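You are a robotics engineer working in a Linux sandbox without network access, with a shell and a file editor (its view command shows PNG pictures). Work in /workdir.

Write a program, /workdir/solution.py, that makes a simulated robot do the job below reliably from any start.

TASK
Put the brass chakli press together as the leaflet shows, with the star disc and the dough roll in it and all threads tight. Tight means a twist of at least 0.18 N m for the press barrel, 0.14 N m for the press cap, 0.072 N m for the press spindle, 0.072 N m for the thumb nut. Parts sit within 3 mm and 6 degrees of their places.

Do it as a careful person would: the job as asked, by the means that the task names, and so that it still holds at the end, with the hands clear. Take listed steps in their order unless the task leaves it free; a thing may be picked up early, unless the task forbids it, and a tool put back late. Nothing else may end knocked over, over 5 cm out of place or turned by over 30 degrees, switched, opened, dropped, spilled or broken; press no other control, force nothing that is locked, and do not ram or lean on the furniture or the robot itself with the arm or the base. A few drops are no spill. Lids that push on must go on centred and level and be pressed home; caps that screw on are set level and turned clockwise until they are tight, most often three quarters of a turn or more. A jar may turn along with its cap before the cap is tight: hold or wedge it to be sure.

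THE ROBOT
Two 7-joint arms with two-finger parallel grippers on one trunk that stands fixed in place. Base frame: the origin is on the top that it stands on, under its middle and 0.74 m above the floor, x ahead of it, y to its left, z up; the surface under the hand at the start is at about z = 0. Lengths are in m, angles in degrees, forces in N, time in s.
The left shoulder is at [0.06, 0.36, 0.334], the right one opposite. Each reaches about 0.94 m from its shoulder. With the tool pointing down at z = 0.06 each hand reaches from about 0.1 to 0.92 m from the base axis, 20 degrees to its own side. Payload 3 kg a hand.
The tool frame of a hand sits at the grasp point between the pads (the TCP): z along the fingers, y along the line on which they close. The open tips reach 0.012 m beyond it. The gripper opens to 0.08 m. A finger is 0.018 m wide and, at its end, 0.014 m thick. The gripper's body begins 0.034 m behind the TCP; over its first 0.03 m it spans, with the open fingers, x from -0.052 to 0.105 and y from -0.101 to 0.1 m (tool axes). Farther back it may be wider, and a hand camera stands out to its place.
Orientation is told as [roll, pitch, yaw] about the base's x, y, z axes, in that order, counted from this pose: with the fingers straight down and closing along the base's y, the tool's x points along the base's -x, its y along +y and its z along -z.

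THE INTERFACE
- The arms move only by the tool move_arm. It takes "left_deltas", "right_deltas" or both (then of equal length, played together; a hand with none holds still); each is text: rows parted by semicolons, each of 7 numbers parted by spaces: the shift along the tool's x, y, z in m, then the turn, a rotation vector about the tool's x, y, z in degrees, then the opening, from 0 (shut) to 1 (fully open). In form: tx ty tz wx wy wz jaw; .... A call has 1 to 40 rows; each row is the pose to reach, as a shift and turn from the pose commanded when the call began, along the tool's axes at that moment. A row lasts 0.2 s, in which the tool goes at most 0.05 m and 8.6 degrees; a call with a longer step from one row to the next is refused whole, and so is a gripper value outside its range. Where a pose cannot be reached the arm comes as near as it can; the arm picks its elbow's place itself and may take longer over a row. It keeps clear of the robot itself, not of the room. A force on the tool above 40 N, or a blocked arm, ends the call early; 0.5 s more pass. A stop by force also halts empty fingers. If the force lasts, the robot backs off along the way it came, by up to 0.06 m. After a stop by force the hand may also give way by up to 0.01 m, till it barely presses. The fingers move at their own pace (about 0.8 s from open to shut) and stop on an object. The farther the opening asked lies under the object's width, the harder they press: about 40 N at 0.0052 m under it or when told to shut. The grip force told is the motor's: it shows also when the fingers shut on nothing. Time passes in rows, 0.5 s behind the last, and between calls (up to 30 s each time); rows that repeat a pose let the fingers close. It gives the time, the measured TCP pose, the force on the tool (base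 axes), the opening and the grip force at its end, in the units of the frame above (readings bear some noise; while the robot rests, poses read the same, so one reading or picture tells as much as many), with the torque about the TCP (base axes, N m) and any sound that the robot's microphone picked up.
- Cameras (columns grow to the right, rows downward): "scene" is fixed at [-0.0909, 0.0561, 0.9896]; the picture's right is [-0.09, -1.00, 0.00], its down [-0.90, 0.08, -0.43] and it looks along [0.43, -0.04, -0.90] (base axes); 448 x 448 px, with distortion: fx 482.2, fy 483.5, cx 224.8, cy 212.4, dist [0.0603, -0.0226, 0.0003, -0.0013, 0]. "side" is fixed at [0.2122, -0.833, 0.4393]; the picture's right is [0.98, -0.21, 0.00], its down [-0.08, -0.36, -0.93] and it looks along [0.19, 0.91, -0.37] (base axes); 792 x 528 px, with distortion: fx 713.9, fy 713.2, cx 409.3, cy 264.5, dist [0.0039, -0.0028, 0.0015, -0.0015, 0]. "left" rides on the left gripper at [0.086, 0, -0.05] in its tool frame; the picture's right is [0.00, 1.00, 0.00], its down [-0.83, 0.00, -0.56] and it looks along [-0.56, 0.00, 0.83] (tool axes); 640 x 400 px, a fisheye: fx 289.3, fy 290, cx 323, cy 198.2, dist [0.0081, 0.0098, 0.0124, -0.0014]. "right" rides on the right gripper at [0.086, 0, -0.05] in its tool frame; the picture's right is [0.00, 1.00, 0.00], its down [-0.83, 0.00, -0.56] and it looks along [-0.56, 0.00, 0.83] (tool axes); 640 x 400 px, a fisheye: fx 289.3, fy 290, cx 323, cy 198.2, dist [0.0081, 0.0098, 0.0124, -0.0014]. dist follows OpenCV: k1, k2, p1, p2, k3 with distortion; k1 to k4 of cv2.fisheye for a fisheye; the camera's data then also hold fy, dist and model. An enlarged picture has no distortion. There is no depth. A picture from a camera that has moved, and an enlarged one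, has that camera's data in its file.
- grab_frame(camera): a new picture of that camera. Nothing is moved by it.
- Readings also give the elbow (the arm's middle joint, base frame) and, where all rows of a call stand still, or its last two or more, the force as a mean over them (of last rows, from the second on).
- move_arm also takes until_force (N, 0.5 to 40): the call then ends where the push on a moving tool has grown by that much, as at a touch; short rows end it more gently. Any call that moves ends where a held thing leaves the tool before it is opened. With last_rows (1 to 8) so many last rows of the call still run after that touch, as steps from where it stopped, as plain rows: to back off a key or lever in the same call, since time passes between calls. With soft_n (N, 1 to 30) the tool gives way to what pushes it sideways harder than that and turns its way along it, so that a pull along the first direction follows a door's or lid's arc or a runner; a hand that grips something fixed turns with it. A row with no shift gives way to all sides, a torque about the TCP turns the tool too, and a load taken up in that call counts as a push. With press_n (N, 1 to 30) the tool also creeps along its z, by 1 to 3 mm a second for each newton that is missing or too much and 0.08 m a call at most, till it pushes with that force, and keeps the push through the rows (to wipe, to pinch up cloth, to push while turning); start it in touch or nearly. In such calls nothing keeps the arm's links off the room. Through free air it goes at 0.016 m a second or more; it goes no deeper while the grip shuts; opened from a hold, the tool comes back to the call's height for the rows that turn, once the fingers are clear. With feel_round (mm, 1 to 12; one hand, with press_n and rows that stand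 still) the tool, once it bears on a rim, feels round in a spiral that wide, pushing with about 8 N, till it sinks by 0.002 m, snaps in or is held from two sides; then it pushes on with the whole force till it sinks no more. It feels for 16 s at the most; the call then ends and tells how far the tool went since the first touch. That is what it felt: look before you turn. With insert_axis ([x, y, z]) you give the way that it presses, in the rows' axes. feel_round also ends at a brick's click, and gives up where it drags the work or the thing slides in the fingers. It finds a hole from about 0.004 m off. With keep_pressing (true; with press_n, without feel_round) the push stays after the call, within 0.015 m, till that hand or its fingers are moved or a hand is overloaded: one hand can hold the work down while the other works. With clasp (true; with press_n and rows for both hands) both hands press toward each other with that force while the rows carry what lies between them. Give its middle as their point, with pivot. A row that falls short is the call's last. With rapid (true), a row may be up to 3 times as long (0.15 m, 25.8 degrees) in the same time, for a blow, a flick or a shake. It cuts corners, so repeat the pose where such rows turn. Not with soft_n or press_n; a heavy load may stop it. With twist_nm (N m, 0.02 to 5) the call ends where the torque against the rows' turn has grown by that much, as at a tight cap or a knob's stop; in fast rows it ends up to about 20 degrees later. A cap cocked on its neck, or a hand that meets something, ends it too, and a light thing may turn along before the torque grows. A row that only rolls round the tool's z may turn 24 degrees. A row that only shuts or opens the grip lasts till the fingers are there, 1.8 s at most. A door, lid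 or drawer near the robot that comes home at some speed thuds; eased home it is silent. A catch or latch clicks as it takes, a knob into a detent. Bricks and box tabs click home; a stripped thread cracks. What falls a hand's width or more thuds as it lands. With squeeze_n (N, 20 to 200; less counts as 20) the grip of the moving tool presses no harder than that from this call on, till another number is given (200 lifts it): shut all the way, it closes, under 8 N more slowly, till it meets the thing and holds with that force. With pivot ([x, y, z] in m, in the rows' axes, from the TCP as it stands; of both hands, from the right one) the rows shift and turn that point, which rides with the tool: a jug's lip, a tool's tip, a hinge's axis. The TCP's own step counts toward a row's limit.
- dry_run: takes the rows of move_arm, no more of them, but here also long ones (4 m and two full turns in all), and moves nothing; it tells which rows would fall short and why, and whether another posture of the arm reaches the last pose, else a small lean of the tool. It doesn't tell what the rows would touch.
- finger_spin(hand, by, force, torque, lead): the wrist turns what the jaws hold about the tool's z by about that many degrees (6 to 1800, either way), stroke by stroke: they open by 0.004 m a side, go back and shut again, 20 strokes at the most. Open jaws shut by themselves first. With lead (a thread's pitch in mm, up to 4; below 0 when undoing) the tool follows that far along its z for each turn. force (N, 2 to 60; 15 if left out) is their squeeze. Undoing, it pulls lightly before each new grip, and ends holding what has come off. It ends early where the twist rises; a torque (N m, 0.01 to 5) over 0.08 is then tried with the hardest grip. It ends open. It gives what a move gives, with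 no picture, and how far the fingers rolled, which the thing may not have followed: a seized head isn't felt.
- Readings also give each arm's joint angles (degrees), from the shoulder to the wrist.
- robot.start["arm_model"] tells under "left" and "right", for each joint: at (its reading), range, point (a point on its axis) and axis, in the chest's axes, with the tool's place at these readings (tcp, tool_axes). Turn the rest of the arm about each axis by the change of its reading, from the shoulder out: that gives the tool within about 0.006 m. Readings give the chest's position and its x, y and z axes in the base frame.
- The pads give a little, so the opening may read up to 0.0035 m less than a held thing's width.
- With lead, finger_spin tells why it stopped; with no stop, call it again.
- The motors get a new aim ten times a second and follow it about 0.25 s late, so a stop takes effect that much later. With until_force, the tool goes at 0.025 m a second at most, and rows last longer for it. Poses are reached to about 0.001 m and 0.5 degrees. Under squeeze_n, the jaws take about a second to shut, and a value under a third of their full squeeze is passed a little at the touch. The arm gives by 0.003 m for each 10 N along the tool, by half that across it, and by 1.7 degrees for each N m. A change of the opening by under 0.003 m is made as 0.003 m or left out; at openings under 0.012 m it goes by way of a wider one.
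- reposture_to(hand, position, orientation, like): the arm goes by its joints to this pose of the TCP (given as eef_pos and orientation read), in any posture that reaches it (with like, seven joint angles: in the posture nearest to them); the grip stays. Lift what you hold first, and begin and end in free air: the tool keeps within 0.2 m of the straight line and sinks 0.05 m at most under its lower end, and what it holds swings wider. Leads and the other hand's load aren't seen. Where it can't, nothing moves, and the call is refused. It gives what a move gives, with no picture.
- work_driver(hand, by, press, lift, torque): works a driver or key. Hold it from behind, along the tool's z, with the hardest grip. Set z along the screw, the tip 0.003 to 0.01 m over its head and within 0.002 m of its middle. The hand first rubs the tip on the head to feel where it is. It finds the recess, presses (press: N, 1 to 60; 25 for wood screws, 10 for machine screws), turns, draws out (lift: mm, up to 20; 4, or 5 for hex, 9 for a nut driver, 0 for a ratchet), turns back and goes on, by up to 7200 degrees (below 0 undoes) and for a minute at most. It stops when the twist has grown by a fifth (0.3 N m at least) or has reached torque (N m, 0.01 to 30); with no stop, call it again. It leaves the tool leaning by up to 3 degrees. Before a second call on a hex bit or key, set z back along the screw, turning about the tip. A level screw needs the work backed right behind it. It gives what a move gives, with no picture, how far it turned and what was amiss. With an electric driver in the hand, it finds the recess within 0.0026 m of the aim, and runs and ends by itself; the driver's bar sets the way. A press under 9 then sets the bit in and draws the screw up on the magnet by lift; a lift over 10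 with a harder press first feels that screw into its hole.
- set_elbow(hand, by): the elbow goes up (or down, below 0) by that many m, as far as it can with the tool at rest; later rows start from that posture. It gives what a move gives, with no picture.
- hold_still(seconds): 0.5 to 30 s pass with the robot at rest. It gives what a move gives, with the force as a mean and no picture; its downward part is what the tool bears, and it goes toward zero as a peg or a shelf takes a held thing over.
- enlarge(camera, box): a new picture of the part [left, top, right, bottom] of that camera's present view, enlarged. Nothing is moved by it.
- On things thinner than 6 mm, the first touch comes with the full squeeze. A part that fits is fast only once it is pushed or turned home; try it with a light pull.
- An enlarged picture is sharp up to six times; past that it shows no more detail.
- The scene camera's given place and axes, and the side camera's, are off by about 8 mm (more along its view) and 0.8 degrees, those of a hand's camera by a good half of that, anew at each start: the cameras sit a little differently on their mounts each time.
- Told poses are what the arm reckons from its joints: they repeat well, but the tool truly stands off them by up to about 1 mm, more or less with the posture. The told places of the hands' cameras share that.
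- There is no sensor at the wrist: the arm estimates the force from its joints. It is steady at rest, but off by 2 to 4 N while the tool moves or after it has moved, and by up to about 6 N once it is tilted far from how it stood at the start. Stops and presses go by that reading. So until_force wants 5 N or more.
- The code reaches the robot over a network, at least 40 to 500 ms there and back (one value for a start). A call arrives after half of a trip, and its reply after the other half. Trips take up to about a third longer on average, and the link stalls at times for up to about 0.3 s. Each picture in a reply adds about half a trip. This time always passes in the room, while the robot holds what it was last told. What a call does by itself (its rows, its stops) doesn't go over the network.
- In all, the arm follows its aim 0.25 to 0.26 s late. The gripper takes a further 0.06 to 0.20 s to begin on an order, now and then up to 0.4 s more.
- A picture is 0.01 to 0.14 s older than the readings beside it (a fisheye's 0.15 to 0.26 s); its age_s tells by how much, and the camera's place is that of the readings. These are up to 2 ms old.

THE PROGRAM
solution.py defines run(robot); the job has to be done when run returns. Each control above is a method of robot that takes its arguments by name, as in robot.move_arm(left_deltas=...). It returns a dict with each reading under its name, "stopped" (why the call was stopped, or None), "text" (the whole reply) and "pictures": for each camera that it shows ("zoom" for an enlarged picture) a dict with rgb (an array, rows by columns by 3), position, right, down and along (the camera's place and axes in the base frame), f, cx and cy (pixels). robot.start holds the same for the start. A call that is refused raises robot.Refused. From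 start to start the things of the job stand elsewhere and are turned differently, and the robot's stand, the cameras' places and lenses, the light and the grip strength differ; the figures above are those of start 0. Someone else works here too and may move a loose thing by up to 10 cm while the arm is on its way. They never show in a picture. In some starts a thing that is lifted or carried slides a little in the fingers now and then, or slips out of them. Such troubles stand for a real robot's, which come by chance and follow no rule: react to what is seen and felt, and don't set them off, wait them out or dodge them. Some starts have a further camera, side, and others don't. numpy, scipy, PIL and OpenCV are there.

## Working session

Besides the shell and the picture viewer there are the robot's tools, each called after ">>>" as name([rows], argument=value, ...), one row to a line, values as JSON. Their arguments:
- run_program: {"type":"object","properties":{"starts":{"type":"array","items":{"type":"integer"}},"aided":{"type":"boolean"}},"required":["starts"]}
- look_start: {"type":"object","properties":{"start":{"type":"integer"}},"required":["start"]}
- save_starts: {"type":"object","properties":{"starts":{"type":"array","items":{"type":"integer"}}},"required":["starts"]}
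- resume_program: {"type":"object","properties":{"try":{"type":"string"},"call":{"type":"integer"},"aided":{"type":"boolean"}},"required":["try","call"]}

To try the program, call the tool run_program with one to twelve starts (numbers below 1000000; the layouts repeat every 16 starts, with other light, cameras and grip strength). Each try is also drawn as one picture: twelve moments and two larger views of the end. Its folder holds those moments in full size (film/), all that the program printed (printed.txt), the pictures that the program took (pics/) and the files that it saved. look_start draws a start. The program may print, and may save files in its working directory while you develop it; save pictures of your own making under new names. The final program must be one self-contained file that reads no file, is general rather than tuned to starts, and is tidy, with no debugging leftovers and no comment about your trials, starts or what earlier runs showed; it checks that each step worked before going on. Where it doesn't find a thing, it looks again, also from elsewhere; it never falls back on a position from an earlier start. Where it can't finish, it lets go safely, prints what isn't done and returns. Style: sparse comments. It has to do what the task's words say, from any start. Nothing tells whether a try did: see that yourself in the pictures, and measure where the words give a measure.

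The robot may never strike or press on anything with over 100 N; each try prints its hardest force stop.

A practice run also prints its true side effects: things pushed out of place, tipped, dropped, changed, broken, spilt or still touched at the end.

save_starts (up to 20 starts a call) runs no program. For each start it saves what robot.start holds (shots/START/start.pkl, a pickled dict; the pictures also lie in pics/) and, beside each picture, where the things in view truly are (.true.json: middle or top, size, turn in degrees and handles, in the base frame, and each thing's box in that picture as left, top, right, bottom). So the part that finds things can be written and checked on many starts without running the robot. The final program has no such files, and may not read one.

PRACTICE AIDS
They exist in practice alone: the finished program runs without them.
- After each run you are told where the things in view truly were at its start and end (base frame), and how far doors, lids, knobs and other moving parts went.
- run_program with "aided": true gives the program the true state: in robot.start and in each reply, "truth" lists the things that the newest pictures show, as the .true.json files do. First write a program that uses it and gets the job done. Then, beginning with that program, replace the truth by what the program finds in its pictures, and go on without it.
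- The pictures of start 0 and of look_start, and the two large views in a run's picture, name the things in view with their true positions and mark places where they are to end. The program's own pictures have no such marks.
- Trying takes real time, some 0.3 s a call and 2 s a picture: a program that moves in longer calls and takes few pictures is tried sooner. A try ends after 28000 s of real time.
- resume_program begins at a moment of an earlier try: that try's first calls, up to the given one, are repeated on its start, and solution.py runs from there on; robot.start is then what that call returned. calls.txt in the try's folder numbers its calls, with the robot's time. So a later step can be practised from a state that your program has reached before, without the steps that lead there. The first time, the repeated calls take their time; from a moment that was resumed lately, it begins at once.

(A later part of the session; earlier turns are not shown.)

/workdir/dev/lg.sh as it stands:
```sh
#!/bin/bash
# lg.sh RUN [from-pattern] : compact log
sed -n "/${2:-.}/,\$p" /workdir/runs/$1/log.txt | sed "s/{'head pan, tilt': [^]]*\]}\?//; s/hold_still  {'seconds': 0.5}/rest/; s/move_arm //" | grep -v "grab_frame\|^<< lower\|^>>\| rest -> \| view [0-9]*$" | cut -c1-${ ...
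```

```bash
cd /workdir; dev/lg.sh 032_start1 "#623 " 400 | sed 's/q\[[^]]*\]//' | grep -v "reposture\|TRUTH\|survey" | head -75 | cut -c1-250
```

```text
   #623 4 rows to 0 0 0 0 0 30 0 {'press_n': 22, 'soft_n': 2} -> r t979.6 p[0.2954, 0.1358, 0.1634] o[0.4, -0.2, 171.6] F[-2.6, -3.2, 7.7] Tz0.00 gap0.0170 g43  STOP in row 3 (right hand): the force on the tool passed its limit at 40 N (the readings 
<< tighten TROUBLE the right hand was stopped: stopped in row 3 (right hand): the force on the tool passed its limit at 40 N (the readings are from after the stop); the commanded pose is now the measured one
<< screw TROUBLE the right hand was stopped: stopped in row 3 (right hand): the force on the tool passed its limit at 40 N (the readings are from after the stop); the commanded pose is now the measured one
<< go_on_with TROUBLE the right hand was stopped: stopped in row 3 (right hand): the force on the tool passed its limit at 40 N (the readings are from after the stop); the commanded pose is now the measured one
<< recover TROUBLE the right hand was stopped: stopped in row 3 (right hand): the force on the tool passed its limit at 40 N (the readings are from after the stop); the commanded pose is now the measured one
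   #624 1 rows to 0 0 0 0 0 0 0.36  -> r t981.6 p[0.2953, 0.1356, 0.1632] o[0.6, -0.3, 171.6] F[-0.3, 0.8, -2.6] Tz-0.07 gap0.0288 g0   
   #625 1 rows to 0 0 -0.0098 0 0 0 0.36  -> r t982.4 p[0.2963, 0.1359, 0.1723] o[0.6, -0.3, 171.5] F[-2.6, -0.5, -3.0] Tz0.19 gap0.0288 g0   
   #626 4 rows to -0 0 -0.06 0 0 0 0.36  -> r t983.8 p[0.2965, 0.1361, 0.2317] o[0.6, -0.3, 171.5] F[-0.6, 0.1, 0.3] Tz0.30 gap0.0288 g0   
<< back_off 0.0s 
<< examine 0.3s 
<< at_home 0.0s 
<< go_on_with 0.3s 
<< locate_press 0.4s press      foot [292.2 134.    0.6] lean 0.0 axis [-0. -0.  1.] head -1.5 q 0.76
<< search_press 0.7s 
<< take_stock 5.3s spare disc foot [365.4 274.9  22.5] lean 1.8 axis [0.004 0.031 1.   ] head -0.0 q 1.00
      spare disc foot [365.5 414.7  23.1] lean 1.7 axis [0.021 0.02  1.   ] head -0.0 q 0.99
      crank      foot [ 198.6 -110.5    7.8] lean 3.1 axis [-0.012  0.053  0.998] head 18.0 q 0.78
      thumb nut  foot [ 282.1 -212.9   -0.6] lean 8.1 axis [-0.02   0.139  0.99 ] head 0.2 q 0.77
<< examine 0.4s spindle    foot [291.6 134.   88.1] lean 0.0 axis [-0.  0.  1.] head -0.3 q 0.74
   #659 1 rows to 0 0 0 0 0 0 0.38  -> r t1043.8 p[0.2923, 0.1343, 0.2605] o[-0.1, 0.1, 60.0] F[-0.9, -0.6, 0.5] Tz0.12 gap0.0288 g0   
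<< wind_for 0.0s 
   #661 17 rows to -0.0001 -0.0005 0.0836 0.2 0.2 0 0.38 {'until_force': 8.0} -> r t1052.5 p[0.291, 0.1344, 0.1757] o[0.2, -0.2, -133.7] F[-0.4, -0.6, -1.8] Tz0.00 gap0.0288 g0   
   #662 3 rows to 0.0001 0.0005 0.0056 0.2 0.2 -0.1 0.38 {'until_force': 8.0} -> r t1053.7 p[0.292, 0.1338, 0.1705] o[-0.3, 0.0, -133.7] F[-0.7, -0.8, -0.7] Tz-0.08 gap0.0288 g0   
   #663 3 rows to -0.0001 -0.0004 0.0034 -0.3 -0 -0.1 0.38 {'until_force': 8.0} -> r t1055.0 p[0.2919, 0.1339, 0.1675] o[-0.3, 0.1, -133.7] F[-1.1, -0.2, -1.2] Tz-0.04 gap0.0288 g0   
   #664 1 rows to 0 0 0 0 0 -10.5 0.38  -> r t1055.8 p[0.291, 0.134, 0.1677] o[0.0, 0.4, -122.8] F[-1.6, 0.5, -1.5] Tz0.10 gap0.0288 g0   
   #665 1 rows to 0.0003 0.0005 0.0006 0 -0.4 0 0.38  -> r t1056.6 p[0.2927, 0.1337, 0.1664] o[0.0, -0.3, -122.9] F[-2.4, -0.1, -1.2] Tz0.03 gap0.0288 g0   
   #666 1 rows to 0 0 0 0 0 0 0  -> r t1057.6 p[0.2922, 0.134, 0.1664] o[0.1, -0.3, -122.9] F[-3.7, -0.6, 0.0] Tz0.06 gap0.0170 g43   
   #667 4 rows to 0 0 0 0 0 30 0 {'press_n': 22, 'soft_n': 2} -> r t1059.0 p[0.2933, 0.1361, 0.1617] o[0.0, 0.0, -152.7] F[-0.3, 1.8, 16.1] Tz-0.01 gap0.0170 g43   
   #668 4 rows to 0 0 0 0 0 30 0 {'press_n': 22, 'soft_n': 2} -> r t1060.1 p[0.2935, 0.1361, 0.1632] o[0.1, 0.0, -152.7] F[-3.8, -2.6, 6.6] Tz0.07 gap0.0170 g43  STOP in row 3 (right hand): the force on the tool passed its limit at 40 N (the readings
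<< tighten TROUBLE the right hand was stopped: stopped in row 3 (right hand): the force on the tool passed its limit at 40 N (the readings are from after the stop); the commanded pose is now the measured one
<< screw TROUBLE the right hand was stopped: stopped in row 3 (right hand): the force on the tool passed its limit at 40 N (the readings are from after the stop); the commanded pose is now the measured one
<< go_on_with TROUBLE the right hand was stopped: stopped in row 3 (right hand): the force on the tool passed its limit at 40 N (the readings are from after the stop); the commanded pose is now the measured one
<< recover TROUBLE the right hand was stopped: stopped in row 3 (right hand): the force on the tool passed its limit at 40 N (the readings are from after the stop); the commanded pose is now the measured one
   #669 1 rows to 0 0 0 0 0 0 0.36  -> r t1062.0 p[0.2933, 0.1353, 0.1633] o[0.2, 0.0, -152.7] F[-1.8, 0.8, -1.9] Tz-0.03 gap0.0288 g0   
   #670 1 rows to 0 0 -0.0098 0 0 0 0.36  -> r t1062.8 p[0.293, 0.1352, 0.1721] o[0.2, 0.0, -152.7] F[-1.1, 0.6, -1.3] Tz0.03 gap0.0288 g0   
   #671 4 rows to -0 -0 -0.06 0 0 0 0.36  -> r t1064.1 p[0.2931, 0.136, 0.2329] o[0.1, 0.1, -152.7] F[-0.4, 0.8, -2.2] Tz0.20 gap0.0288 g0   
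<< back_off 0.0s 
<< examine 0.4s spindle    foot [291.4 133.7  87.9] lean 0.0 axis [-0.  0.  1.] head 0.1 q 0.80
   #678 1 rows to 0 0 0 0 0 0 0.38  -> r t1072.8 p[0.2913, 0.1338, 0.2605] o[0.0, 0.0, 60.0] F[-1.2, 0.7, -1.4] Tz0.05 gap0.0288 g0   
<< wind_for 0.0s 
   #680 17 rows to -0.0003 -0.0005 0.0838 0.1 -0.1 -0 0.38 {'until_force': 8.0} -> r t1081.7 p[0.2912, 0.1336, 0.176] o[0.1, 0.0, -133.7] F[-1.4, 0.2, -1.1] Tz-0.08 gap0.0288 g0   
   #681 4 rows to 0.0001 0.0001 0.0061 0.1 0 -0.1 0.38 {'until_force': 8.0} -> r t1083.1 p[0.2912, 0.1339, 0.1702] o[0.1, 0.1, -133.7] F[-0.6, -0.1, -1.1] Tz-0.01 gap0.0288 g0   
   #682 3 rows to -0.0001 0.0003 0.0033 0.1 -0.1 -0.1 0.38 {'until_force': 8.0} -> r t1084.3 p[0.2915, 0.1337, 0.1669] o[-0.1, -0.3, -133.2] F[-0.7, -0.1, -1.5] Tz0.02 gap0.0288 g0   
   #683 1 rows to 0 0 0 0 0 -10.6 0.38  -> r t1085.1 p[0.2913, 0.1338, 0.167] o[-0.5, 0.0, -122.7] F[-0.4, -1.1, -0.1] Tz-0.06 gap0.0288 g0   
   #684 1 rows to -0.0001 0.0001 0.0001 -0.5 -0 -0 0.38  -> r t1085.9 p[0.2919, 0.1326, 0.167] o[0.3, 0.0, -122.7] F[-0.1, -0.4, 0.3] Tz-0.06 gap0.0288 g0   
   #685 1 rows to 0 0 0 0 0 0 0  -> r t1086.9 p[0.2916, 0.1337, 0.167] o[0.3, 0.0, -122.7] F[-1.2, 0.5, 0.2] Tz0.07 gap0.0167 g43   
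   #686 4 rows to 0 0 0 0 0 30 0 {'press_n': 22, 'soft_n': 2} -> r t1088.3 p[0.2929, 0.1341, 0.1622] o[0.0, 0.3, -152.4] F[0.6, -2.0, 16.7] Tz-0.09 gap0.0170 g43   
   #687 4 rows to 0 0 0 0 0 30 0 {'press_n': 22, 'soft_n': 2} -> r t1089.3 p[0.2931, 0.1342, 0.163] o[0.1, 0.1, -152.5] F[-0.3, 1.3, -1.0] Tz0.00 gap0.0170 g42  STOP in row 3 (right hand): the force on the tool passed its limit at 40 N (the readings 
<< tighten TROUBLE the right hand was stopped: stopped in row 3 (right hand): the force on the tool passed its limit at 40 N (the readings are from after the stop); the commanded pose is now the measured one
<< screw TROUBLE the right hand was stopped: stopped in row 3 (right hand): the force on the tool passed its limit at 40 N (the readings are from after the stop); the commanded pose is now the measured one
<< go_on_with TROUBLE the right hand was stopped: stopped in row 3 (right hand): the force on the tool passed its limit at 40 N (the readings are from after the stop); the commanded pose is now the measured one
<< recover TROUBLE the right hand was stopped: stopped in row 3 (right hand): the force on the tool passed its limit at 40 N (the readings are from after the stop); the commanded pose is now the measured one
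   #688 1 rows to 0 0 0 0 0 0 0.36  -> r t1090.7 p[0.2929, 0.1336, 0.1633] o[0.2, 0.1, -152.5] F[0.4, 0.4, -0.5] Tz0.02 gap0.0288 g0   
   #689 1 rows to 0 0 -0.0098 0 0 0 0.36  -> r t1091.5 p[0.2926, 0.134, 0.1716] o[0.1, 0.0, -152.5] F[-0.4, 0.9, 0.2] Tz-0.02 gap0.0288 g0   
   #690 4 rows to 0 -0 -0.06 0 0 0 0.36  -> r t1092.9 p[0.2926, 0.1339, 0.2315] o[0.2, 0.1, -152.5] F[0.2, -0.6, -1.3] Tz0.07 gap0.0288 g0   
<< back_off 0.0s 
<< examine 0.4s spindle    foot [291.2 132.2  87.9] lean 0.0 axis [-0. -0.  1.] head -1.9 q 0.75
   #697 1 rows to 0 0 0 0 0 0 0.38  -> r t1102.4 p[0.2912, 0.1337, 0.2603] o[-0.1, -0.2, 20.2] F[0.8, -0.1, -1.0] Tz0.14 gap0.0288 g0   
<< wind_for 0.0s 
   #699 17 rows to -0.0015 0.0002 0.0842 0.1 -0.3 -0 0.38 {'until_force': 8.0} -> r t1112.0 p[0.2914, 0.1321, 0.1762] o[-0.2, -0.2, -133.4] F[-1.5, -0.7, -0.6] Tz0.06 gap0.0288 g0   
   #700 4 rows to -0 -0.0001 0.0063 -0.2 0.2 -0 0.38 {'until_force': 8.0} -> r t1113.4 p[0.2915, 0.1321, 0.1699] o[0.2, 0.0, -133.6] F[-1.1, 0.8, -0.2] Tz0.24 gap0.0288 g0   
   #701 2 rows to -0.0001 -0.0003 0.0029 0.2 0 -0.2 0.38 {'until_force': 8.0} -> r t1114.4 p[0.2911, 0.1319, 0.1675] o[0.3, 0.0, -133.5] F[-0.1, -0.2, -0.3] Tz0.12 gap0.0288 g0   
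   #702 1 rows to 0 0 0 0 0 -9.2 0.38  -> r t1115.2 p[0.291, 0.1321, 0.1675] o[0.3, 0.0, -124.0] F[-0.1, 0.9, -1.2] Tz0.05 gap0.0288 g0   
   #703 1 rows to 0.0002 0.0001 0.0006 0.3 -0 -0 0.38  -> r t1116.0 p[0.291, 0.1318, 0.1662] o[-0.1, 0.3, -124.1] F[-0.3, 1.1, -1.3] Tz0.12 gap0.0288 g0   
   #704 1 rows to 0 0 0 0 0 0 0  -> r t1117.0 p[0.2912, 0.132, 0.1664] o[-0.4, 0.0, -124.1] F[0.2, 0.9, -1.3] Tz0.12 gap0.0170 g43   
   #705 4 rows to 0 0 0 0 0 30 0 {'press_n': 22, 'soft_n': 2} -> r t1118.4 p[0.2923, 0.1345, 0.1619] o[-0.3, 0.6, -153.8] F[1.2, 3.0, 14.8] Tz-0.21 gap0.0170 g43   
   #706 4 rows to 0 0 0 0 0 30 0 {'press_n': 22, 'soft_n': 2} -> r t1119.8 p[0.2922, 0.1338, 0.1616] o[-0.2, 0.3, 176.5] F[-0.1, -2.9, 21.8] Tz-0.07 gap0.0170 g43   
   #707 4 rows to 0 0 0 0 0 30 0 {'press_n': 22, 'soft_n': 2} -> r t1120.6 p[0.2923, 0.1337, 0.1628] o[0.1, 0.2, 176.5] F[-1.6, -1.3, -1.2] Tz0.05 gap0.0170 g43  STOP in row 1 (right hand): the force on the tool passed its limit at 40 N (the readings
<< tighten TROUBLE the right hand was stopped: stopped in row 1 (right hand): the force on the tool passed its limit at 40 N (the readings are from after the stop); the commanded pose is now the measured one
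<< screw TROUBLE the right hand was stopped: stopped in row 1 (right hand): the force on the tool passed its limit at 40 N (the readings are from after the stop); the commanded pose is now the measured one
<< go_on_with TROUBLE the right hand was stopped: stopped in row 1 (right hand): the force on the tool passed its limit at 40 N (the readings are from after the stop); the commanded pose is now the measured one
<< recover TROUBLE the right hand was stopped: stopped in row 1 (right hand): the force on the tool passed its limit at 40 N (the readings are from after the stop); the commanded pose is now the measured one
   #708 1 rows to 0 0 0 0 0 0 0.36  -> r t1122.0 p[0.2917, 0.1334, 0.1621] o[0.4, 0.1, 176.5] F[-1.0, 1.1, -1.6] Tz0.03 gap0.0288 g0   
   #709 1 rows to 0 0 -0.0098 0 0 0 0.36  -> r t1122.8 p[0.2916, 0.1338, 0.1725] o[0.2, 0.2, 176.5] F[-0.5, 1.1, -1.9] Tz0.13 gap0.0288 g0   
   #710 4 rows to -0 0 -0.06 0 0 0 0.36  -> r t1124.2 p[0.2921, 0.1336, 0.2319] o[0.2, 0.1, 176.5] F[-0.3, 1.3, 0.0] Tz0.02 gap0.0288 g0   
```

```bash
cd /workdir; dev/lg.sh 032_start2 "CHECKPOINT piston" 420 | sed 's/q\[[^]]*\]//' | head -64 | cut -c1-330
```

```text
CHECKPOINT piston call 437 t 731.8
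TRUTH ring [284, 29] t0 z[0, 14] | star disc [284, 29] t0 z[3, 5] | dough roll [284, 27] t180 z[5, 55] | piston [284, 29] t0 z[55, 88] | crank [176, -249] t11 z[0, 53] | barrel [284, 29] t0 z[5, 95] | cap [276, -76] t0 z[8, 35] | spindle [360, -250] t0 z[8, 110] | thumb nut [403, -230] t0 z[8, 25] | sieve disc [365, 182] t0 z[22
<< plan_pick 0.2s cap        foot [276.2 -75.8   7.7] lean 0.2 axis [-0.003  0.003  1.   ] head 0.0 q 0.81 | pick right cost 3.4 around 105 slant 0 open 38
<< likely_hand 0.2s 
   #438 1 rows to 0 0 0 0 0 0 1  -> r t733.4 p[0.2841, 0.0288, 0.1646] o[0.1, -0.1, -20.0] F[-1.5, -0.7, 1.2] Tz0.02 gap0.0794 g0   
   #439 reposture_to   -> r t737.0 p[0.2763, -0.0761, 0.1049] o[0.0, -0.2, 80.1] F[-0.3, -0.1, 1.1] Tz0.02 gap0.0794 g0   
   #442 reposture_to   -> r t741.9 p[0.2766, -0.0759, 0.1048] o[-0.1, -0.1, -20.2] F[-0.3, -0.4, 1.8] Tz0.04 gap0.0794 g0   
      fit(inspect) cap        foot [276.1 -76.    8. ] lean 0.0 axis [ 0. -0.  1.] head -1.7 q 0.83
<< inspect 0.3s cap        foot [276.1 -76.    8. ] lean 0.0 axis [ 0. -0.  1.] head 0.0 q 0.83
<< plan_pick 0.2s cap        foot [276.1 -76.    8. ] lean 0.0 axis [ 0. -0.  1.] head 0.0 q 0.83 | pick right cost 3.4 around 90 slant 0 open 38
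   #445 1 rows to 0 0 0 0 0 0 0.47  -> r t745.1 p[0.2766, -0.0758, 0.1048] o[-0.1, -0.1, -20.1] F[-0.3, -0.4, 1.9] Tz0.02 gap0.0382 g0   
   #446 reposture_to   -> r t748.5 p[0.2763, -0.0755, 0.0847] o[0.0, 0.1, 89.9] F[-0.3, -0.6, 0.8] Tz-0.13 gap0.0382 g0   
      fit(pick_up) cap        foot [276.  -76.    8.2] lean 0.1 axis [0.    0.001 1.   ] head 0.0 q 0.83
      fit(pick_up) cap        foot [276. -76.   8.] lean 0.0 axis [ 0. -0.  1.] head -0.2 q 0.82
   #449 9 rows to 0.0003 0.0002 0.0408 -0 -0.1 -0.05 0.47 {'until_force': 8.0} -> r t752.7 p[0.2753, -0.0765, 0.0442] o[0.0, 0.2, 89.9] F[-0.3, 0.2, 1.7] Tz-0.05 gap0.0382 g0   
   #450 4 rows to -0.0003 -0.0005 0.0062 -0 -0.2 0.05 0.47 {'until_force': 8.0} -> r t754.3 p[0.2766, -0.076, 0.0377] o[0.1, -0.3, 89.9] F[-0.5, 0.0, 1.3] Tz-0.09 gap0.0382 g0   
   #451 2 rows to 0 0.0006 0.0027 0.1 0.3 0.05 0.47 {'until_force': 8.0} -> r t755.4 p[0.2764, -0.0757, 0.035] o[0.0, 0.2, 89.8] F[-0.3, -0.8, 1.4] Tz-0.04 gap0.0382 g0   
   #452 1 rows to 0 0 0 0 0 0 0  -> r t756.8 p[0.2752, -0.0761, 0.0349] o[0.0, 0.2, 89.8] F[-0.7, -0.8, 2.0] Tz-0.09 gap0.0211 g42   
   #453 2 rows to 0 0 -0.012 0 0 0 0  -> r t757.9 p[0.2761, -0.0765, 0.0474] o[0.0, 0.2, 89.7] F[-1.3, 0.3, -0.8] Tz-0.05 gap0.0211 g42   
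   #454 4 rows to 0.0002 0 -0.058 0 0 0 0  -> r t759.5 p[0.2754, -0.0756, 0.1056] o[0.0, 0.2, 89.8] F[-0.2, 0.1, -0.4] Tz0.04 gap0.0211 g42   
<< pick_up 0.1s 
<< fetch 0.8s 
   #455 reposture_to   -> r t761.0 p[0.2841, 0.0285, 0.2061] o[0.2, 0.3, 119.8] F[-0.4, -0.6, -0.2] Tz0.05 gap0.0211 g42   
   #458 reposture_to   -> r t766.4 p[0.2843, 0.0287, 0.206] o[-0.3, 0.0, 0.3] F[-0.7, 0.3, -0.6] Tz0.05 gap0.0211 g42   
      fit(measure_load) cap        foot [-0.4  0.1 26.7] lean 179.8 axis [ 0.004  0.    -1.   ] head -90.1 q 0.82
<< measure_load 0.1s cap        foot [-0.4  0.1 26.7] lean 179.8 axis [ 0.004  0.    -1.   ] head -90.1 q 0.82
<< locate_press 0.0s press      foot [284.   28.9  -0.1] lean 0.0 axis [ 0. -0.  1.] head 1.5 q 0.75
<< aim 0.2s 
   #461 reposture_to   -> r t774.1 p[0.2844, 0.0285, 0.2053] o[0.2, -0.1, -143.2] F[-0.1, -0.2, -0.9] Tz-0.05 gap0.0206 g42   
<< wind_for 0.0s 
   #462 14 rows to 0.0003 -0.0008 0.0666 0.17 0.31 0 0 {'until_force': 8.0} -> r t777.6 p[0.2845, 0.0282, 0.1389] o[0.2, -0.1, -142.7] F[-0.8, 0.3, -0.4] Tz-0.04 gap0.0205 g43   
   #463 4 rows to 0.0002 -0.0007 0.0062 0.17 0.31 0.5 0 {'until_force': 8.0} -> r t779.2 p[0.2841, 0.0293, 0.1325] o[-0.1, 0.5, -143.2] F[-0.6, 0.9, -1.3] Tz0.08 gap0.0205 g42   
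   #464 2 rows to -0.0001 0.0001 0.0028 -0.13 -0.29 0 0 {'until_force': 8.0} -> r t780.3 p[0.2838, 0.0291, 0.13] o[-0.1, 0.1, -143.2] F[-0.9, -0.1, -0.1] Tz0.06 gap0.0205 g42   
      fit(come_down) press      foot [283.9  28.4   0.7] lean 0.0 axis [0. 0. 1.] head 1.5 q 0.69
      fit(measure_load) cap        foot [-0.5  0.1 23.7] lean 178.3 axis [-0.029  0.001 -1.   ] head -90.1 q 0.39
<< measure_load 0.0s cap        foot [-0.5  0.1 23.7] lean 178.3 axis [-0.029  0.001 -1.   ] head -90.1 q 0.39
   #467 3 rows to 0.0008 0.0002 0.0054 -0.16 -1.76 0 0 {'until_force': 6.0} -> r t783.3 p[0.2849, 0.0298, 0.1246] o[0.4, -1.7, -143.2] F[-0.8, -0.8, -0.2] Tz-0.15 gap0.0205 g42   
   #468 2 rows to 0 0 0.0029 0.34 0.04 0 0 {'until_force': 6.0} -> r t784.7 p[0.2853, 0.0296, 0.1235] o[-0.1, -1.4, -143.2] F[-1.0, -0.9, 1.1] Tz-0.17 gap0.0205 g42  STOP in row 2 (right hand): the force on the tool changed by as much as was asked; cmd now lies on the row's line, as 
<< come_down 0.1s 
   #469 2 rows to 0 -0.0001 0.0058 -0.16 -0.26 0 0 {'until_force': 6.0} -> r t785.9 p[0.2845, 0.0297, 0.1233] o[0.1, -1.5, -143.3] F[-0.6, -2.3, 1.8] Tz-0.06 gap0.0205 g42  STOP in row 2 (right hand): the force on the tool changed by as much as was asked; cmd now lies on the row's line, as 
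      fit(measure_load) cap        foot [-0.1  0.1 23.2] lean 178.1 axis [-0.033  0.001 -0.999] head -90.1 q 0.28
<< measure_load 0.0s cap        foot [-0.1  0.1 23.2] lean 178.1 axis [-0.033  0.001 -0.999] head -90.1 q 0.28
   #472 3 rows to 0 0 0 0 0 0 0 {'press_n': 8, 'feel_round': 3} -> r t804.9 p[0.2825, 0.03, 0.1224] o[0.4, -1.7, -143.0] F[0.3, -3.2, 9.1] Tz-0.03 gap0.0205 g42   {'the right tool went since the first touch': '[-0.0022, 0.0005, -0.0009]'}
<< set_on TROUBLE the cap does not find its thread
<< put_on TROUBLE the cap does not find its thread
TRUTH ring [282, 29] t0 z[0, 14] | star disc [282, 29] t0 z[3, 5] | dough roll [283, 28] t180 z[5, 55] | piston [282, 30] t0 z[55, 88] | crank [176, -249] t11 z[0, 53] | barrel [282, 29] t0 z[5, 95] | cap [282, 30] t0 z[89, 116] | spindle [360, -250] t0 z[8, 110] | thumb nut [403, -230] t0 z[8, 25] | sieve disc [365, 182] t0 z[2
   #473 5 rows to -0.0018 0.0004 -0.06 0 0 0 0  -> r t806.7 p[0.2808, 0.0299, 0.1784] o[0.4, -1.7, -142.5] F[0.3, 0.5, -5.6] Tz-0.05 gap0.0205 g42   
<< back_off 0.0s 
   #474 reposture_to   -> r t810.3 p[0.2611, -0.2871, 0.6729] o[-0.2, 0.1, 65.0] F[-0.6, -0.6, -5.4] Tz-0.04 gap0.0205 g42   
   #475 reposture_to   -> l t812.3 p[0.3474, 0.1696, 0.3828] o[-14.1, 3.8, -64.0] F[-1.1, -1.5, 0.9] Tz0.02 gap0.0626 g0   
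   #478 reposture_to   -> l t817.3 p[0.4194, 0.0545, 0.3966] o[0.6, -0.6, -180.0] F[-0.4, 0.5, 0.2] Tz-0.02 gap0.0626 g0   
   #481 reposture_to   -> l t820.8 p[0.272, -0.0577, 0.3941] o[-10.9, 4.5, 117.2] F[0.4, -1.8, -0.3] Tz0.02 gap0.0626 g0   
<< survey 0.3s 
<< locate_press TROUBLE the press is not where it was
<< search_press TROUBLE the press is not where it was
<< recover TROUBLE the press is not where it was
TRUTH ring [260, -290] t2 z[549, 565] | star disc [261, -290] t2 z[552, 556] | dough roll [259, -288] t178 z[554, 605] | piston [261, -288] t2 z[604, 638] | crank [176, -249] t11 z[0, 53] | barrel [261, -289] t2 z[554, 646] | cap [261, -287] t2 z[638, 667] | spindle [360, -250] t0 z[8, 110] | thumb nut [403, -230] t0 z[8, 25] | 
<< back_off 0.0s 
   #484 reposture_to   -> l t826.9 p[0.2613, 0.2867, 0.6722] o[0.0, 0.0, -65.1] F[-0.5, -0.4, -0.1] Tz0.06 gap0.0626 g0   
   #485 reposture_to   -> r t830.3 p[0.3978, -0.1096, 0.1229] o[-0.6, -3.2, 36.0] F[0.2, -0.4, 2.5] Tz0.06 gap0.0208 g42  STOP (right hand): the force on the tool passed its limit at 49 N (the readings are from after the stop); cmd is now  
<< set_down TROUBLE the right arm was stopped: stopped (right hand): the force on the tool passed its limit at 49 N (the readings are from after the stop); the commanded pose is now the measured one
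<< put_away TROUBLE the right arm was stopped: stopped (right hand): the force on the tool passed its limit at 49 N (the readings are from after the stop); the commanded pose is now the measured one
<< recover TROUBLE the right arm was stopped: stopped (right hand): the force on the tool passed its limit at 49 N (the readings are from after the stop); the commanded pose is now the measured one
TRUTH ring [404, -106] t2 z[8, 24] | star disc [405, -107] t2 z[11, 15] | dough roll [402, -106] t178 z[13, 65] | piston [402, -107] t2 z[63, 98] | crank [176, -249] t11 z[0, 53] | barrel [403, -107] t2 z[13, 105] | cap [401, -107] t2 z[97, 126] | spindle [360, -250] t0 z[8, 110] | thumb nut [403, -230] t0 z[8, 25] | sieve disc 
```

```bash
cd /workdir; dev/lg.sh 032_start11 "CHECKPOINT crank" 330 | grep -v "survey\|^<< back_off\|^<< put_on\|^<< fetch" | head -70 | cut -c1-260
```

```text
CHECKPOINT crank call 662 t 1165.4
TRUTH ring [233, -22] t0 z[0, 14] | star disc [234, -23] t0 z[3, 5] | dough roll [235, -22] t0 z[5, 55] | piston [234, -23] t0 z[55, 88] | crank [242, -51] t4 z[166, 214] | barrel [233, -22] t0 z[5, 95] | cap [233, -22] t0 z[85, 112] | spindle [233, -22] t0 z[
<< likely_hand 0.0s 
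   #663 1 rows to 0 0 0 0 0 0 1  -> l t1166.8 p[0.2332, -0.0211, 0.2605] o[-0.1, 0.1, -179.9] F[-0.2, -0.3, 1.0] Tz0.06 gap0.0796 g0 q[63, -17, 2, 148, 1, 48, -115]  
<< inspect TROUBLE no clear way for the left arm
TRUTH ring [233, -22] t0 z[0, 14] | star disc [234, -23] t0 z[3, 5] | dough roll [235, -22] t0 z[5, 55] | piston [234, -23] t0 z[55, 88] | crank [242, -51] t4 z[166, 214] | barrel [233, -22] t0 z[5, 95] | cap [233, -22] t0 z[85, 112] | spindle [233, -22] t0 z[
   #664 1 rows to 0 0 0 0 0 0 1  -> l t1169.2 p[0.2332, -0.0211, 0.2605] o[-0.1, 0.1, -179.9] F[-0.3, -0.3, 1.0] Tz0.04 gap0.0796 g0 q[63, -17, 2, 148, 1, 48, -115]  
   #665 reposture_to   -> l t1171.6 p[0.2331, -0.021, 0.2693] o[0.0, 0.0, -120.0] F[0.6, 1.6, 1.3] Tz0.08 gap0.0796 g0 q[51, -18, 15, 148, 6, 50, -59]  
   #668 reposture_to   -> l t1176.6 p[0.233, -0.0211, 0.2695] o[0.0, 0.1, 140.0] F[0.1, 1.3, 1.0] Tz-0.20 gap0.0796 g0 q[64, -18, 2, 148, 0, 50, -155]  
<< examine 0.3s 
<< at_home 0.0s 
<< go_on_with 0.3s 
   #671 reposture_to   -> l t1181.6 p[0.3438, 0.3524, 0.3767] o[-14.9, 1.6, -63.6] F[1.5, 0.7, 0.8] Tz0.01 gap0.0796 g0 q[5, -41, -6, 147, 2, 88, -62]  
   #674 reposture_to   -> l t1185.8 p[0.4177, 0.1829, 0.385] o[-13.0, 3.5, -152.9] F[-0.2, 2.0, 0.4] Tz-0.04 gap0.0796 g0 q[21, -23, 9, 133, -7, 78, -122]  
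   #677 reposture_to   -> l t1190.2 p[0.2771, 0.0917, 0.4045] o[-11.3, 2.3, 117.5] F[-1.1, 2.9, 0.9] Tz0.20 gap0.0796 g0 q[53, -42, 3, 147, -10, 71, -184]  
   #680 reposture_to   -> l t1196.3 p[0.2613, 0.2872, 0.6723] o[0.0, 0.0, -65.0] F[-1.2, 1.4, 0.6] Tz0.05 gap0.0796 g0 q[20, -45, 0, 105, 0, 120, -45]  
   #681 reposture_to   -> r t1198.3 p[0.3607, -0.3288, 0.387] o[14.9, 6.0, 65.0] F[-0.3, 1.0, 1.0] Tz-0.19 gap0.0330 g0 q[8, -36, -3, 142, 1, 90, -58]  
   #684 reposture_to   -> r t1202.7 p[0.4273, -0.203, 0.376] o[11.1, 0.4, 153.1] F[-0.9, 0.7, -0.9] Tz-0.13 gap0.0330 g0 q[20, -23, 6, 134, -5, 77, -127]  
   #687 reposture_to   -> r t1206.2 p[0.2535, -0.0803, 0.3828] o[20.9, 10.6, -143.7] F[-0.2, 0.9, 1.4] Tz-0.03 gap0.0330 g0 q[44, -42, 20, 150, -11, 70, -152]  
<< locate_press 23.6s press      foot [232.8 -22.    0.2] lean 0.0 axis [0. 0. 1.] head -71.8 q 0.66
<< search_press 24.0s 
<< take_stock 2.1s spare disc foot [315.  265.3  22.9] lean 2.5 axis [-0.001  0.044  0.999] head 0.0 q 1.00
      spare disc foot [314.9 125.2  22.4] lean 0.7 axis [0.01  0.008 1.   ] head -0.0 q 0.99
      thumb nut  foot [ 161.9 -167.3    9.9] lean 26.4 axis [-0.444 -0.008  0.896] head 1.0 q 0.87
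<< recover 26.8s 
<< likely_hand 0.0s 
   #690 1 rows to 0 0 0 0 0 0 1  -> l t1235.0 p[0.2613, 0.2871, 0.6722] o[0.0, 0.0, -65.1] F[-0.1, 0.8, 1.0] Tz0.07 gap0.0796 g0 q[20, -45, 0, 105, 0, 120, -45]  
   #691 reposture_to   -> r t1238.6 p[0.2616, -0.2866, 0.6719] o[0.0, -0.1, 65.1] F[-1.5, 1.2, 0.6] Tz-0.06 gap0.0330 g0 q[20, -45, 0, 105, 0, 120, -45]  
<< inspect TROUBLE no clear way for the left arm
TRUTH ring [233, -22] t0 z[0, 14] | star disc [234, -23] t0 z[3, 5] | dough roll [235, -22] t0 z[5, 55] | piston [234, -23] t0 z[55, 88] | crank [242, -51] t4 z[166, 214] | barrel [233, -22] t0 z[5, 95] | cap [233, -22] t0 z[85, 112] | spindle [233, -22] t0 z[
   #692 1 rows to 0 0 0 0 0 0 1  -> l t1240.4 p[0.2614, 0.2871, 0.6722] o[0.0, 0.0, -65.1] F[-0.1, 0.7, 1.1] Tz0.07 gap0.0796 g0 q[20, -45, 0, 105, 0, 120, -45]  
   #693 reposture_to   -> l t1242.5 p[0.3521, 0.3093, 0.3867] o[-12.9, 7.8, -64.1] F[-0.7, 1.2, 2.2] Tz-0.31 gap0.0796 g0 q[10, -38, -1, 143, 1, 89, -54]  
   #696 reposture_to   -> l t1246.9 p[0.4278, 0.1976, 0.3911] o[-11.4, 1.6, -153.1] F[0.0, 1.4, 1.8] Tz-0.06 gap0.0796 g0 q[20, -23, 6, 132, -6, 79, -125]  
   #699 reposture_to   -> l t1251.2 p[0.2712, 0.095, 0.3916] o[-12.0, 2.4, 116.8] F[-0.4, 0.0, 1.6] Tz-0.03 gap0.0796 g0 q[52, -43, 4, 150, -9, 69, -185]  
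   #702 reposture_to   -> l t1257.2 p[0.2611, 0.2873, 0.6718] o[0.1, -0.2, -65.2] F[0.2, -0.4, 0.6] Tz0.03 gap0.0796 g0 q[20, -45, 0, 105, 0, 120, -45]  
   #703 reposture_to   -> r t1259.3 p[0.3652, -0.3664, 0.3808] o[17.9, 1.2, 65.2] F[-0.6, 2.0, 1.5] Tz-0.09 gap0.0330 g0 q[3, -34, -6, 142, 2, 89, -67]  
   #706 reposture_to   -> r t1263.4 p[0.4073, -0.1945, 0.3708] o[11.0, 3.2, 152.9] F[0.4, -1.1, 1.8] Tz-0.08 gap0.0330 g0 q[21, -26, 8, 138, -6, 75, -123]  
   #709 reposture_to   -> r t1267.7 p[0.2765, -0.091, 0.3933] o[11.6, 1.7, -117.2] F[0.4, -0.6, 2.3] Tz0.01 gap0.0330 g0 q[51, -41, 5, 148, -9, 70, -185]  
<< locate_press 21.8s press      foot [233.  -22.3   0.6] lean 0.0 axis [0. 0. 1.] head -72.2 q 0.70
<< search_press 22.2s 
<< take_stock 1.9s spare disc foot [314.8 265.3  22.2] lean 2.4 axis [0.004 0.042 0.999] head -0.0 q 1.00
      spare disc foot [314.7 125.1  22.5] lean 0.7 axis [0.011 0.005 1.   ] head -0.0 q 0.99
      thumb nut  foot [ 161.9 -166.8    9.7] lean 26.0 axis [-0.436 -0.039  0.899] head 5.1 q 0.88
<< recover 24.5s 
<< likely_hand 0.0s 
   #712 1 rows to 0 0 0 0 0 0 1  -> l t1294.5 p[0.2612, 0.2871, 0.6717] o[0.1, -0.1, -65.2] F[0.7, -0.5, 0.5] Tz0.05 gap0.0796 g0 q[20, -45, 0, 105, 0, 120, -45]  
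   #713 reposture_to   -> r t1298.8 p[0.2615, -0.2866, 0.672] o[0.1, 0.0, 65.1] F[-1.7, 0.2, -0.2] Tz-0.00 gap0.0330 g0 q[20, -45, 0, 105, 0, 120, -45]  
<< inspect TROUBLE no clear way for the left arm
TRUTH ring [233, -22] t0 z[0, 14] | star disc [234, -23] t0 z[3, 5] | dough roll [235, -22] t0 z[5, 55] | piston [234, -23] t0 z[55, 88] | crank [242, -51] t4 z[166, 214] | barrel [233, -22] t0 z[5, 95] | cap [233, -22] t0 z[85, 112] | spindle [233, -22] t0 z[
   #714 1 rows to 0 0 0 0 0 0 1  -> l t1300.5 p[0.2612, 0.2871, 0.6717] o[0.1, -0.1, -65.2] F[0.5, -0.5, 0.5] Tz0.05 gap0.0796 g0 q[20, -45, 0, 105, 0, 120, -45]  
   #715 reposture_to   -> l t1302.8 p[0.3331, 0.3815, 0.3817] o[-15.0, -1.8, -63.1] F[2.4, 1.7, 1.9] Tz-0.10 gap0.0796 g0 q[-1, -44, -7, 148, 2, 88, -69]  
   #718 reposture_to   -> l t1306.8 p[0.3943, 0.1949, 0.3823] o[-9.9, 5.0, -152.7] F[-1.0, 1.1, 0.4] Tz-0.24 gap0.0796 g0 q[19, -30, 10, 140, -5, 75, -123]  
   #721 reposture_to   -> l t1310.4 p[0.2639, 0.0737, 0.3863] o[-20.7, 9.3, 144.4] F[-0.2, 1.0, 0.2] Tz0.03 gap0.0796 g0 q[42, -39, 20, 147, -11, 71, -152]  
   #724 reposture_to   -> l t1315.7 p[0.2617, 0.2875, 0.6724] o[-0.2, 0.0, -64.8] F[0.7, 0.7, 1.0] Tz0.10 gap0.0796 g0 q[20, -45, 0, 105, 0, 120, -45]  
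   #725 reposture_to   -> r t1317.9 p[0.3172, -0.3165, 0.431] o[8.1, 6.8, 62.1] F[-1.0, -0.2, 1.0] Tz-0.18 gap0.0330 g0 q[10, -48, 0, 144, 0, 95, -52]  
   #728 reposture_to   -> r t1322.4 p[0.4608, -0.1919, 0.4282] o[13.0, 0.4, 153.0] F[-2.1, 0.4, 0.6] Tz-0.01 gap0.0330 g0 q[19, -16, 6, 120, -6, 86, -127]  
   #731 reposture_to   -> r t1326.5 p[0.2544, -0.0523, 0.4016] o[16.1, -0.9, -116.1] F[0.2, -1.5, 1.2] Tz0.02 gap0.0330 g0 q[47, -36, 15, 143, -8, 73, -182]  
<< locate_press 21.7s press      foot [233.3 -22.6   0.2] lean 0.0 axis [0. 0. 1.] head -71.8 q 0.68
<< search_press 22.0s 
<< take_stock 1.9s spare disc foot [314.9 265.2  22.4] lean 2.1 axis [0.002 0.037 0.999] head -0.0 q 1.00
      spare disc foot [315.  125.1  22.9] lean 0.7 axis [0.008 0.009 1.   ] head -0.0 q 1.00
      thumb nut  foot [ 162.7 -173.5   21.9] lean 119.1 axis [-0.517  0.704 -0.487] head 126.3 q 0.87
<< recover 24.4s 
<< likely_hand 0.0s 
   #734 1 rows to 0 0 0 0 0 0 1  -> l t1353.3 p[0.2617, 0.2873, 0.6723] o[-0.2, 0.1, -65.0] F[1.3, 1.2, 0.4] Tz0.08 gap0.0796 g0 q[20, -45, 0, 105, 0, 120, -45]  
   #735 reposture_to   -> r t1357.7 p[0.2611, -0.2865, 0.6721] o[-0.1, 0.0, 65.1] F[-0.9, 1.0, 0.6] Tz-0.02 gap0.0330 g0 q[20, -45, 0, 105, 0, 120, -45]  
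<< inspect TROUBLE no clear way for the left arm
TRUTH ring [233, -22] t0 z[0, 14] | star disc [234, -23] t0 z[3, 5] | dough roll [235, -22] t0 z[5, 55] | piston [234, -23] t0 z[55, 88] | crank [242, -51] t4 z[166, 214] | barrel [233, -22] t0 z[5, 95] | cap [233, -22] t0 z[85, 112] | spindle [233, -22] t0 z[
   #736 1 rows to 0 0 0 0 0 0 1  -> l t1359.4 p[0.2617, 0.2873, 0.6723] o[-0.2, 0.1, -65.0] F[1.1, 1.2, 0.7] Tz0.08 gap0.0796 g0 q[20, -45, 0, 105, 0, 120, -45]  
   #737 reposture_to   -> l t1361.5 p[0.3758, 0.3597, 0.3738] o[-18.9, 2.4, -66.1] F[-0.3, 0.8, 2.3] Tz-0.35 gap0.0796 g0 q[4, -31, -6, 140, 2, 89, -67]  
```

```bash
cd /workdir; dev/lg.sh 032_start1 "CHECKPOINT dough" 330 | grep -v "survey\|^<< back_off\|^<< put_on\|^<< fetch" | sed 's/F\[[^]]*\] Tz[^ ]* //' | grep -v "^   #[0-9]* reposture_to   -> . t[0-9.]* p\[[0-9.-]*, [0-9.-]*, 0.[3-6]" | head -50 | cut -c1-230
```

```text
CHECKPOINT dough call 271 t 390.2
TRUTH ring [293, 135] t0 z[0, 14] | star disc [294, 136] t0 z[3, 5] | dough roll [292, 136] t0 z[5, 55] | piston [290, 432] t0 z[8, 41] | crank [227, -101] t0 z[8, 51] | barrel [293, 135] t0 z[5, 95] | cap [238, 6] t0 z[8, 35] | s
<< plan_pick 4.1s piston     foot [290.3 432.1   8.3] lean 0.7 axis [ 0.001 -0.011  1.   ] head 0.0 q 0.94 | pick left cost 2.1 around 345 slant 45 open 30
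<< likely_hand 4.1s 
   #272 1 rows to 0 0 0 0 0 0 1  -> l t395.1 p[0.2614, 0.2868, 0.6721] o[0.1, 0.0, -65.0] gap0.0800 g0 q[20, -45, 0, 105, 0, 120, -45]  
   #274 reposture_to   -> l t401.6 p[0.3786, 0.422, 0.2104] o[24.4, 14.8, 71.2] gap0.0800 g0 q[-6, -10, -5, 148, -1, 71, 58]  
<< inspect TROUBLE no clear way for the left arm
TRUTH ring [293, 135] t0 z[0, 14] | star disc [294, 136] t0 z[3, 5] | dough roll [292, 136] t0 z[5, 55] | piston [290, 432] t0 z[8, 41] | crank [227, -101] t0 z[8, 51] | barrel [293, 135] t0 z[5, 95] | cap [238, 6] t0 z[8, 35] | s
   #277 1 rows to 0 0 0 0 0 0 1  -> l t404.0 p[0.3788, 0.4218, 0.2105] o[24.3, 14.8, 71.1] gap0.0800 g0 q[-6, -11, -5, 148, -1, 71, 58]  
   #278 4 rows to 0 0 -0.06 0 0 0 1  -> l t405.4 p[0.4068, 0.4263, 0.2639] o[24.3, 14.8, 71.1] gap0.0800 g0 q[-6, -11, -4, 139, -1, 80, 58]  
<< locate_press 0.3s press      foot [294.  135.1  -0.9] lean 0.0 axis [-0. -0.  1.] head -0.2 q 0.68
<< search_press 0.6s 
<< take_stock 6.8s spare disc foot [365.2 275.1  22.5] lean 1.7 axis [0.013 0.027 1.   ] head -0.0 q 1.00
      spare disc foot [365.1 414.9  23.4] lean 1.5 axis [0.017 0.021 1.   ] head -0.0 q 1.00
      piston     foot [289.9 432.1   8.7] lean 0.5 axis [ 0.004 -0.008  1.   ] head 0.0 q 0.96
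      cap        foot [238.1   6.2   8.4] lean 0.3 axis [-0.     0.005  1.   ] head 0.0 q 0.91
      crank      foot [ 198.4 -110.4    7.5] lean 3.6 axis [-0.021  0.059  0.998] head 17.8 q 0.74
      spindle    foot [ 360.5 -149.8    7. ] lean 0.2 axis [-0.004 -0.     1.   ] head -0.0 q 0.67
      thumb nut  foot [ 282.2 -209.3   16.8] lean 163.8 axis [-0.013 -0.279 -0.96 ] head -92.6 q 0.77
<< recover 7.8s 
<< plan_pick 3.6s piston     foot [289.9 432.1   8.7] lean 0.5 axis [ 0.004 -0.008  1.   ] head 0.0 q 0.96 | pick right cost 3.5 around 120 slant -10 open 30
<< likely_hand 3.6s 
   #298 1 rows to 0 0 0 0 0 0 1  -> r t441.9 p[0.25, -0.0842, 0.3658] o[21.7, 10.6, -143.5] gap0.0797 g0 q[48, -42, 17, 152, -14, 69, -148]  
   #299 reposture_to   -> r t445.2 p[0.2955, 0.3661, 0.2202] o[-18.0, 6.5, 177.9] gap0.0797 g0 q[61, 37, 14, 89, -15, 36, -98]  
   #302 reposture_to   -> r t451.1 p[0.2841, 0.3657, 0.2205] o[18.2, 6.6, 1.9] gap0.0797 g0 q[60, 38, 14, 86, 6, 42, 65]  
      fit(inspect) piston     foot [289.6 431.8   8.9] lean 0.0 axis [-0. -0.  1.] head 0.5 q 1.00
<< inspect 0.4s piston     foot [289.6 431.8   8.9] lean 0.0 axis [-0. -0.  1.] head -0.0 q 1.00
<< plan_pick 4.0s piston     foot [289.6 431.8   8.9] lean 0.0 axis [-0. -0.  1.] head -0.0 q 1.00 | pick left cost 1.9 around 0 slant 40 open 30
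   #305 1 rows to 0 0 0 0 0 0 1  -> l t457.1 p[0.2607, 0.2869, 0.6725] o[0.0, 0.0, -65.1] gap0.0800 g0 q[20, -45, 0, 105, 0, 120, -45]  
   #308 reposture_to   -> l t464.8 p[0.3782, 0.4212, 0.2111] o[24.6, 14.7, 71.2] gap0.0800 g0 q[-6, -11, -4, 148, -1, 71, 58]  
<< inspect TROUBLE no clear way for the left arm
TRUTH ring [293, 135] t0 z[0, 14] | star disc [294, 136] t0 z[3, 5] | dough roll [292, 136] t0 z[5, 55] | piston [290, 432] t0 z[8, 41] | crank [227, -101] t0 z[8, 51] | barrel [293, 135] t0 z[5, 95] | cap [238, 6] t0 z[8, 35] | s
   #311 1 rows to 0 0 0 0 0 0 1  -> l t467.2 p[0.3784, 0.4211, 0.2114] o[24.6, 14.7, 71.0] gap0.0800 g0 q[-6, -11, -4, 148, -1, 71, 58]  
   #312 4 rows to 0 0 -0.06 0 0 0 1  -> l t468.7 p[0.4062, 0.4265, 0.2643] o[24.5, 14.7, 71.0] gap0.0800 g0 q[-6, -11, -4, 139, -1, 80, 58]  
<< locate_press 0.3s press      foot [294.2 135.2  -0.7] lean 0.0 axis [ 0. -0.  1.] head -2.1 q 0.69
<< search_press 0.7s 
<< take_stock 7.0s spare disc foot [365.5 274.8  22.7] lean 1.6 axis [0.008 0.028 1.   ] head -0.0 q 1.00
      spare disc foot [365.6 414.5  23.6] lean 1.6 axis [0.015 0.023 1.   ] head -0.0 q 1.00
      piston     foot [290.4 431.8   8.6] lean 0.8 axis [ 0.002 -0.014  1.   ] head 0.0 q 0.95
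      crank      foot [ 198.3 -110.5    7.7] lean 3.3 axis [-0.02   0.053  0.998] head 17.6 q 0.78
      cap        foot [237.8   6.    7.2] lean 0.5 axis [0.004 0.007 1.   ] head -0.0 q 0.82
      spindle    foot [ 360.5 -150.     6.6] lean 0.3 axis [-0.005  0.003  1.   ] head 0.0 q 0.70
      thumb nut  foot [ 282.4 -209.2   17.2] lean 162.8 axis [-0.038 -0.294 -0.955] head -97.3 q 0.75
<< recover 8.1s 
<< plan_pick 4.0s piston     foot [290.4 431.8   8.6] lean 0.8 axis [ 0.002 -0.014  1.   ] head 0.0 q 0.95 | pick left cost 3.8 around 0 slant 25 open 30
<< likely_hand 4.0s 
   #332 1 rows to 0 0 0 0 0 0 1  -> l t505.6 p[0.2609, 0.2868, 0.672] o[0.0, -0.2, -64.9] gap0.0800 g0 q[20, -45, 0, 105, 0, 120, -45]  
   #334 reposture_to   -> l t512.4 p[0.3791, 0.4213, 0.2111] o[24.6, 14.9, 71.0] gap0.0800 g0 q[-6, -10, -5, 147, -1, 72, 58]  
<< inspect TROUBLE no clear way for the left arm
TRUTH ring [293, 135] t0 z[0, 14] | star disc [294, 136] t0 z[3, 5] | dough roll [292, 136] t0 z[5, 55] | piston [290, 432] t0 z[8, 41] | crank [227, -101] t0 z[8, 51] | barrel [293, 135] t0 z[5, 95] | cap [238, 6] t0 z[8, 35] | s
```

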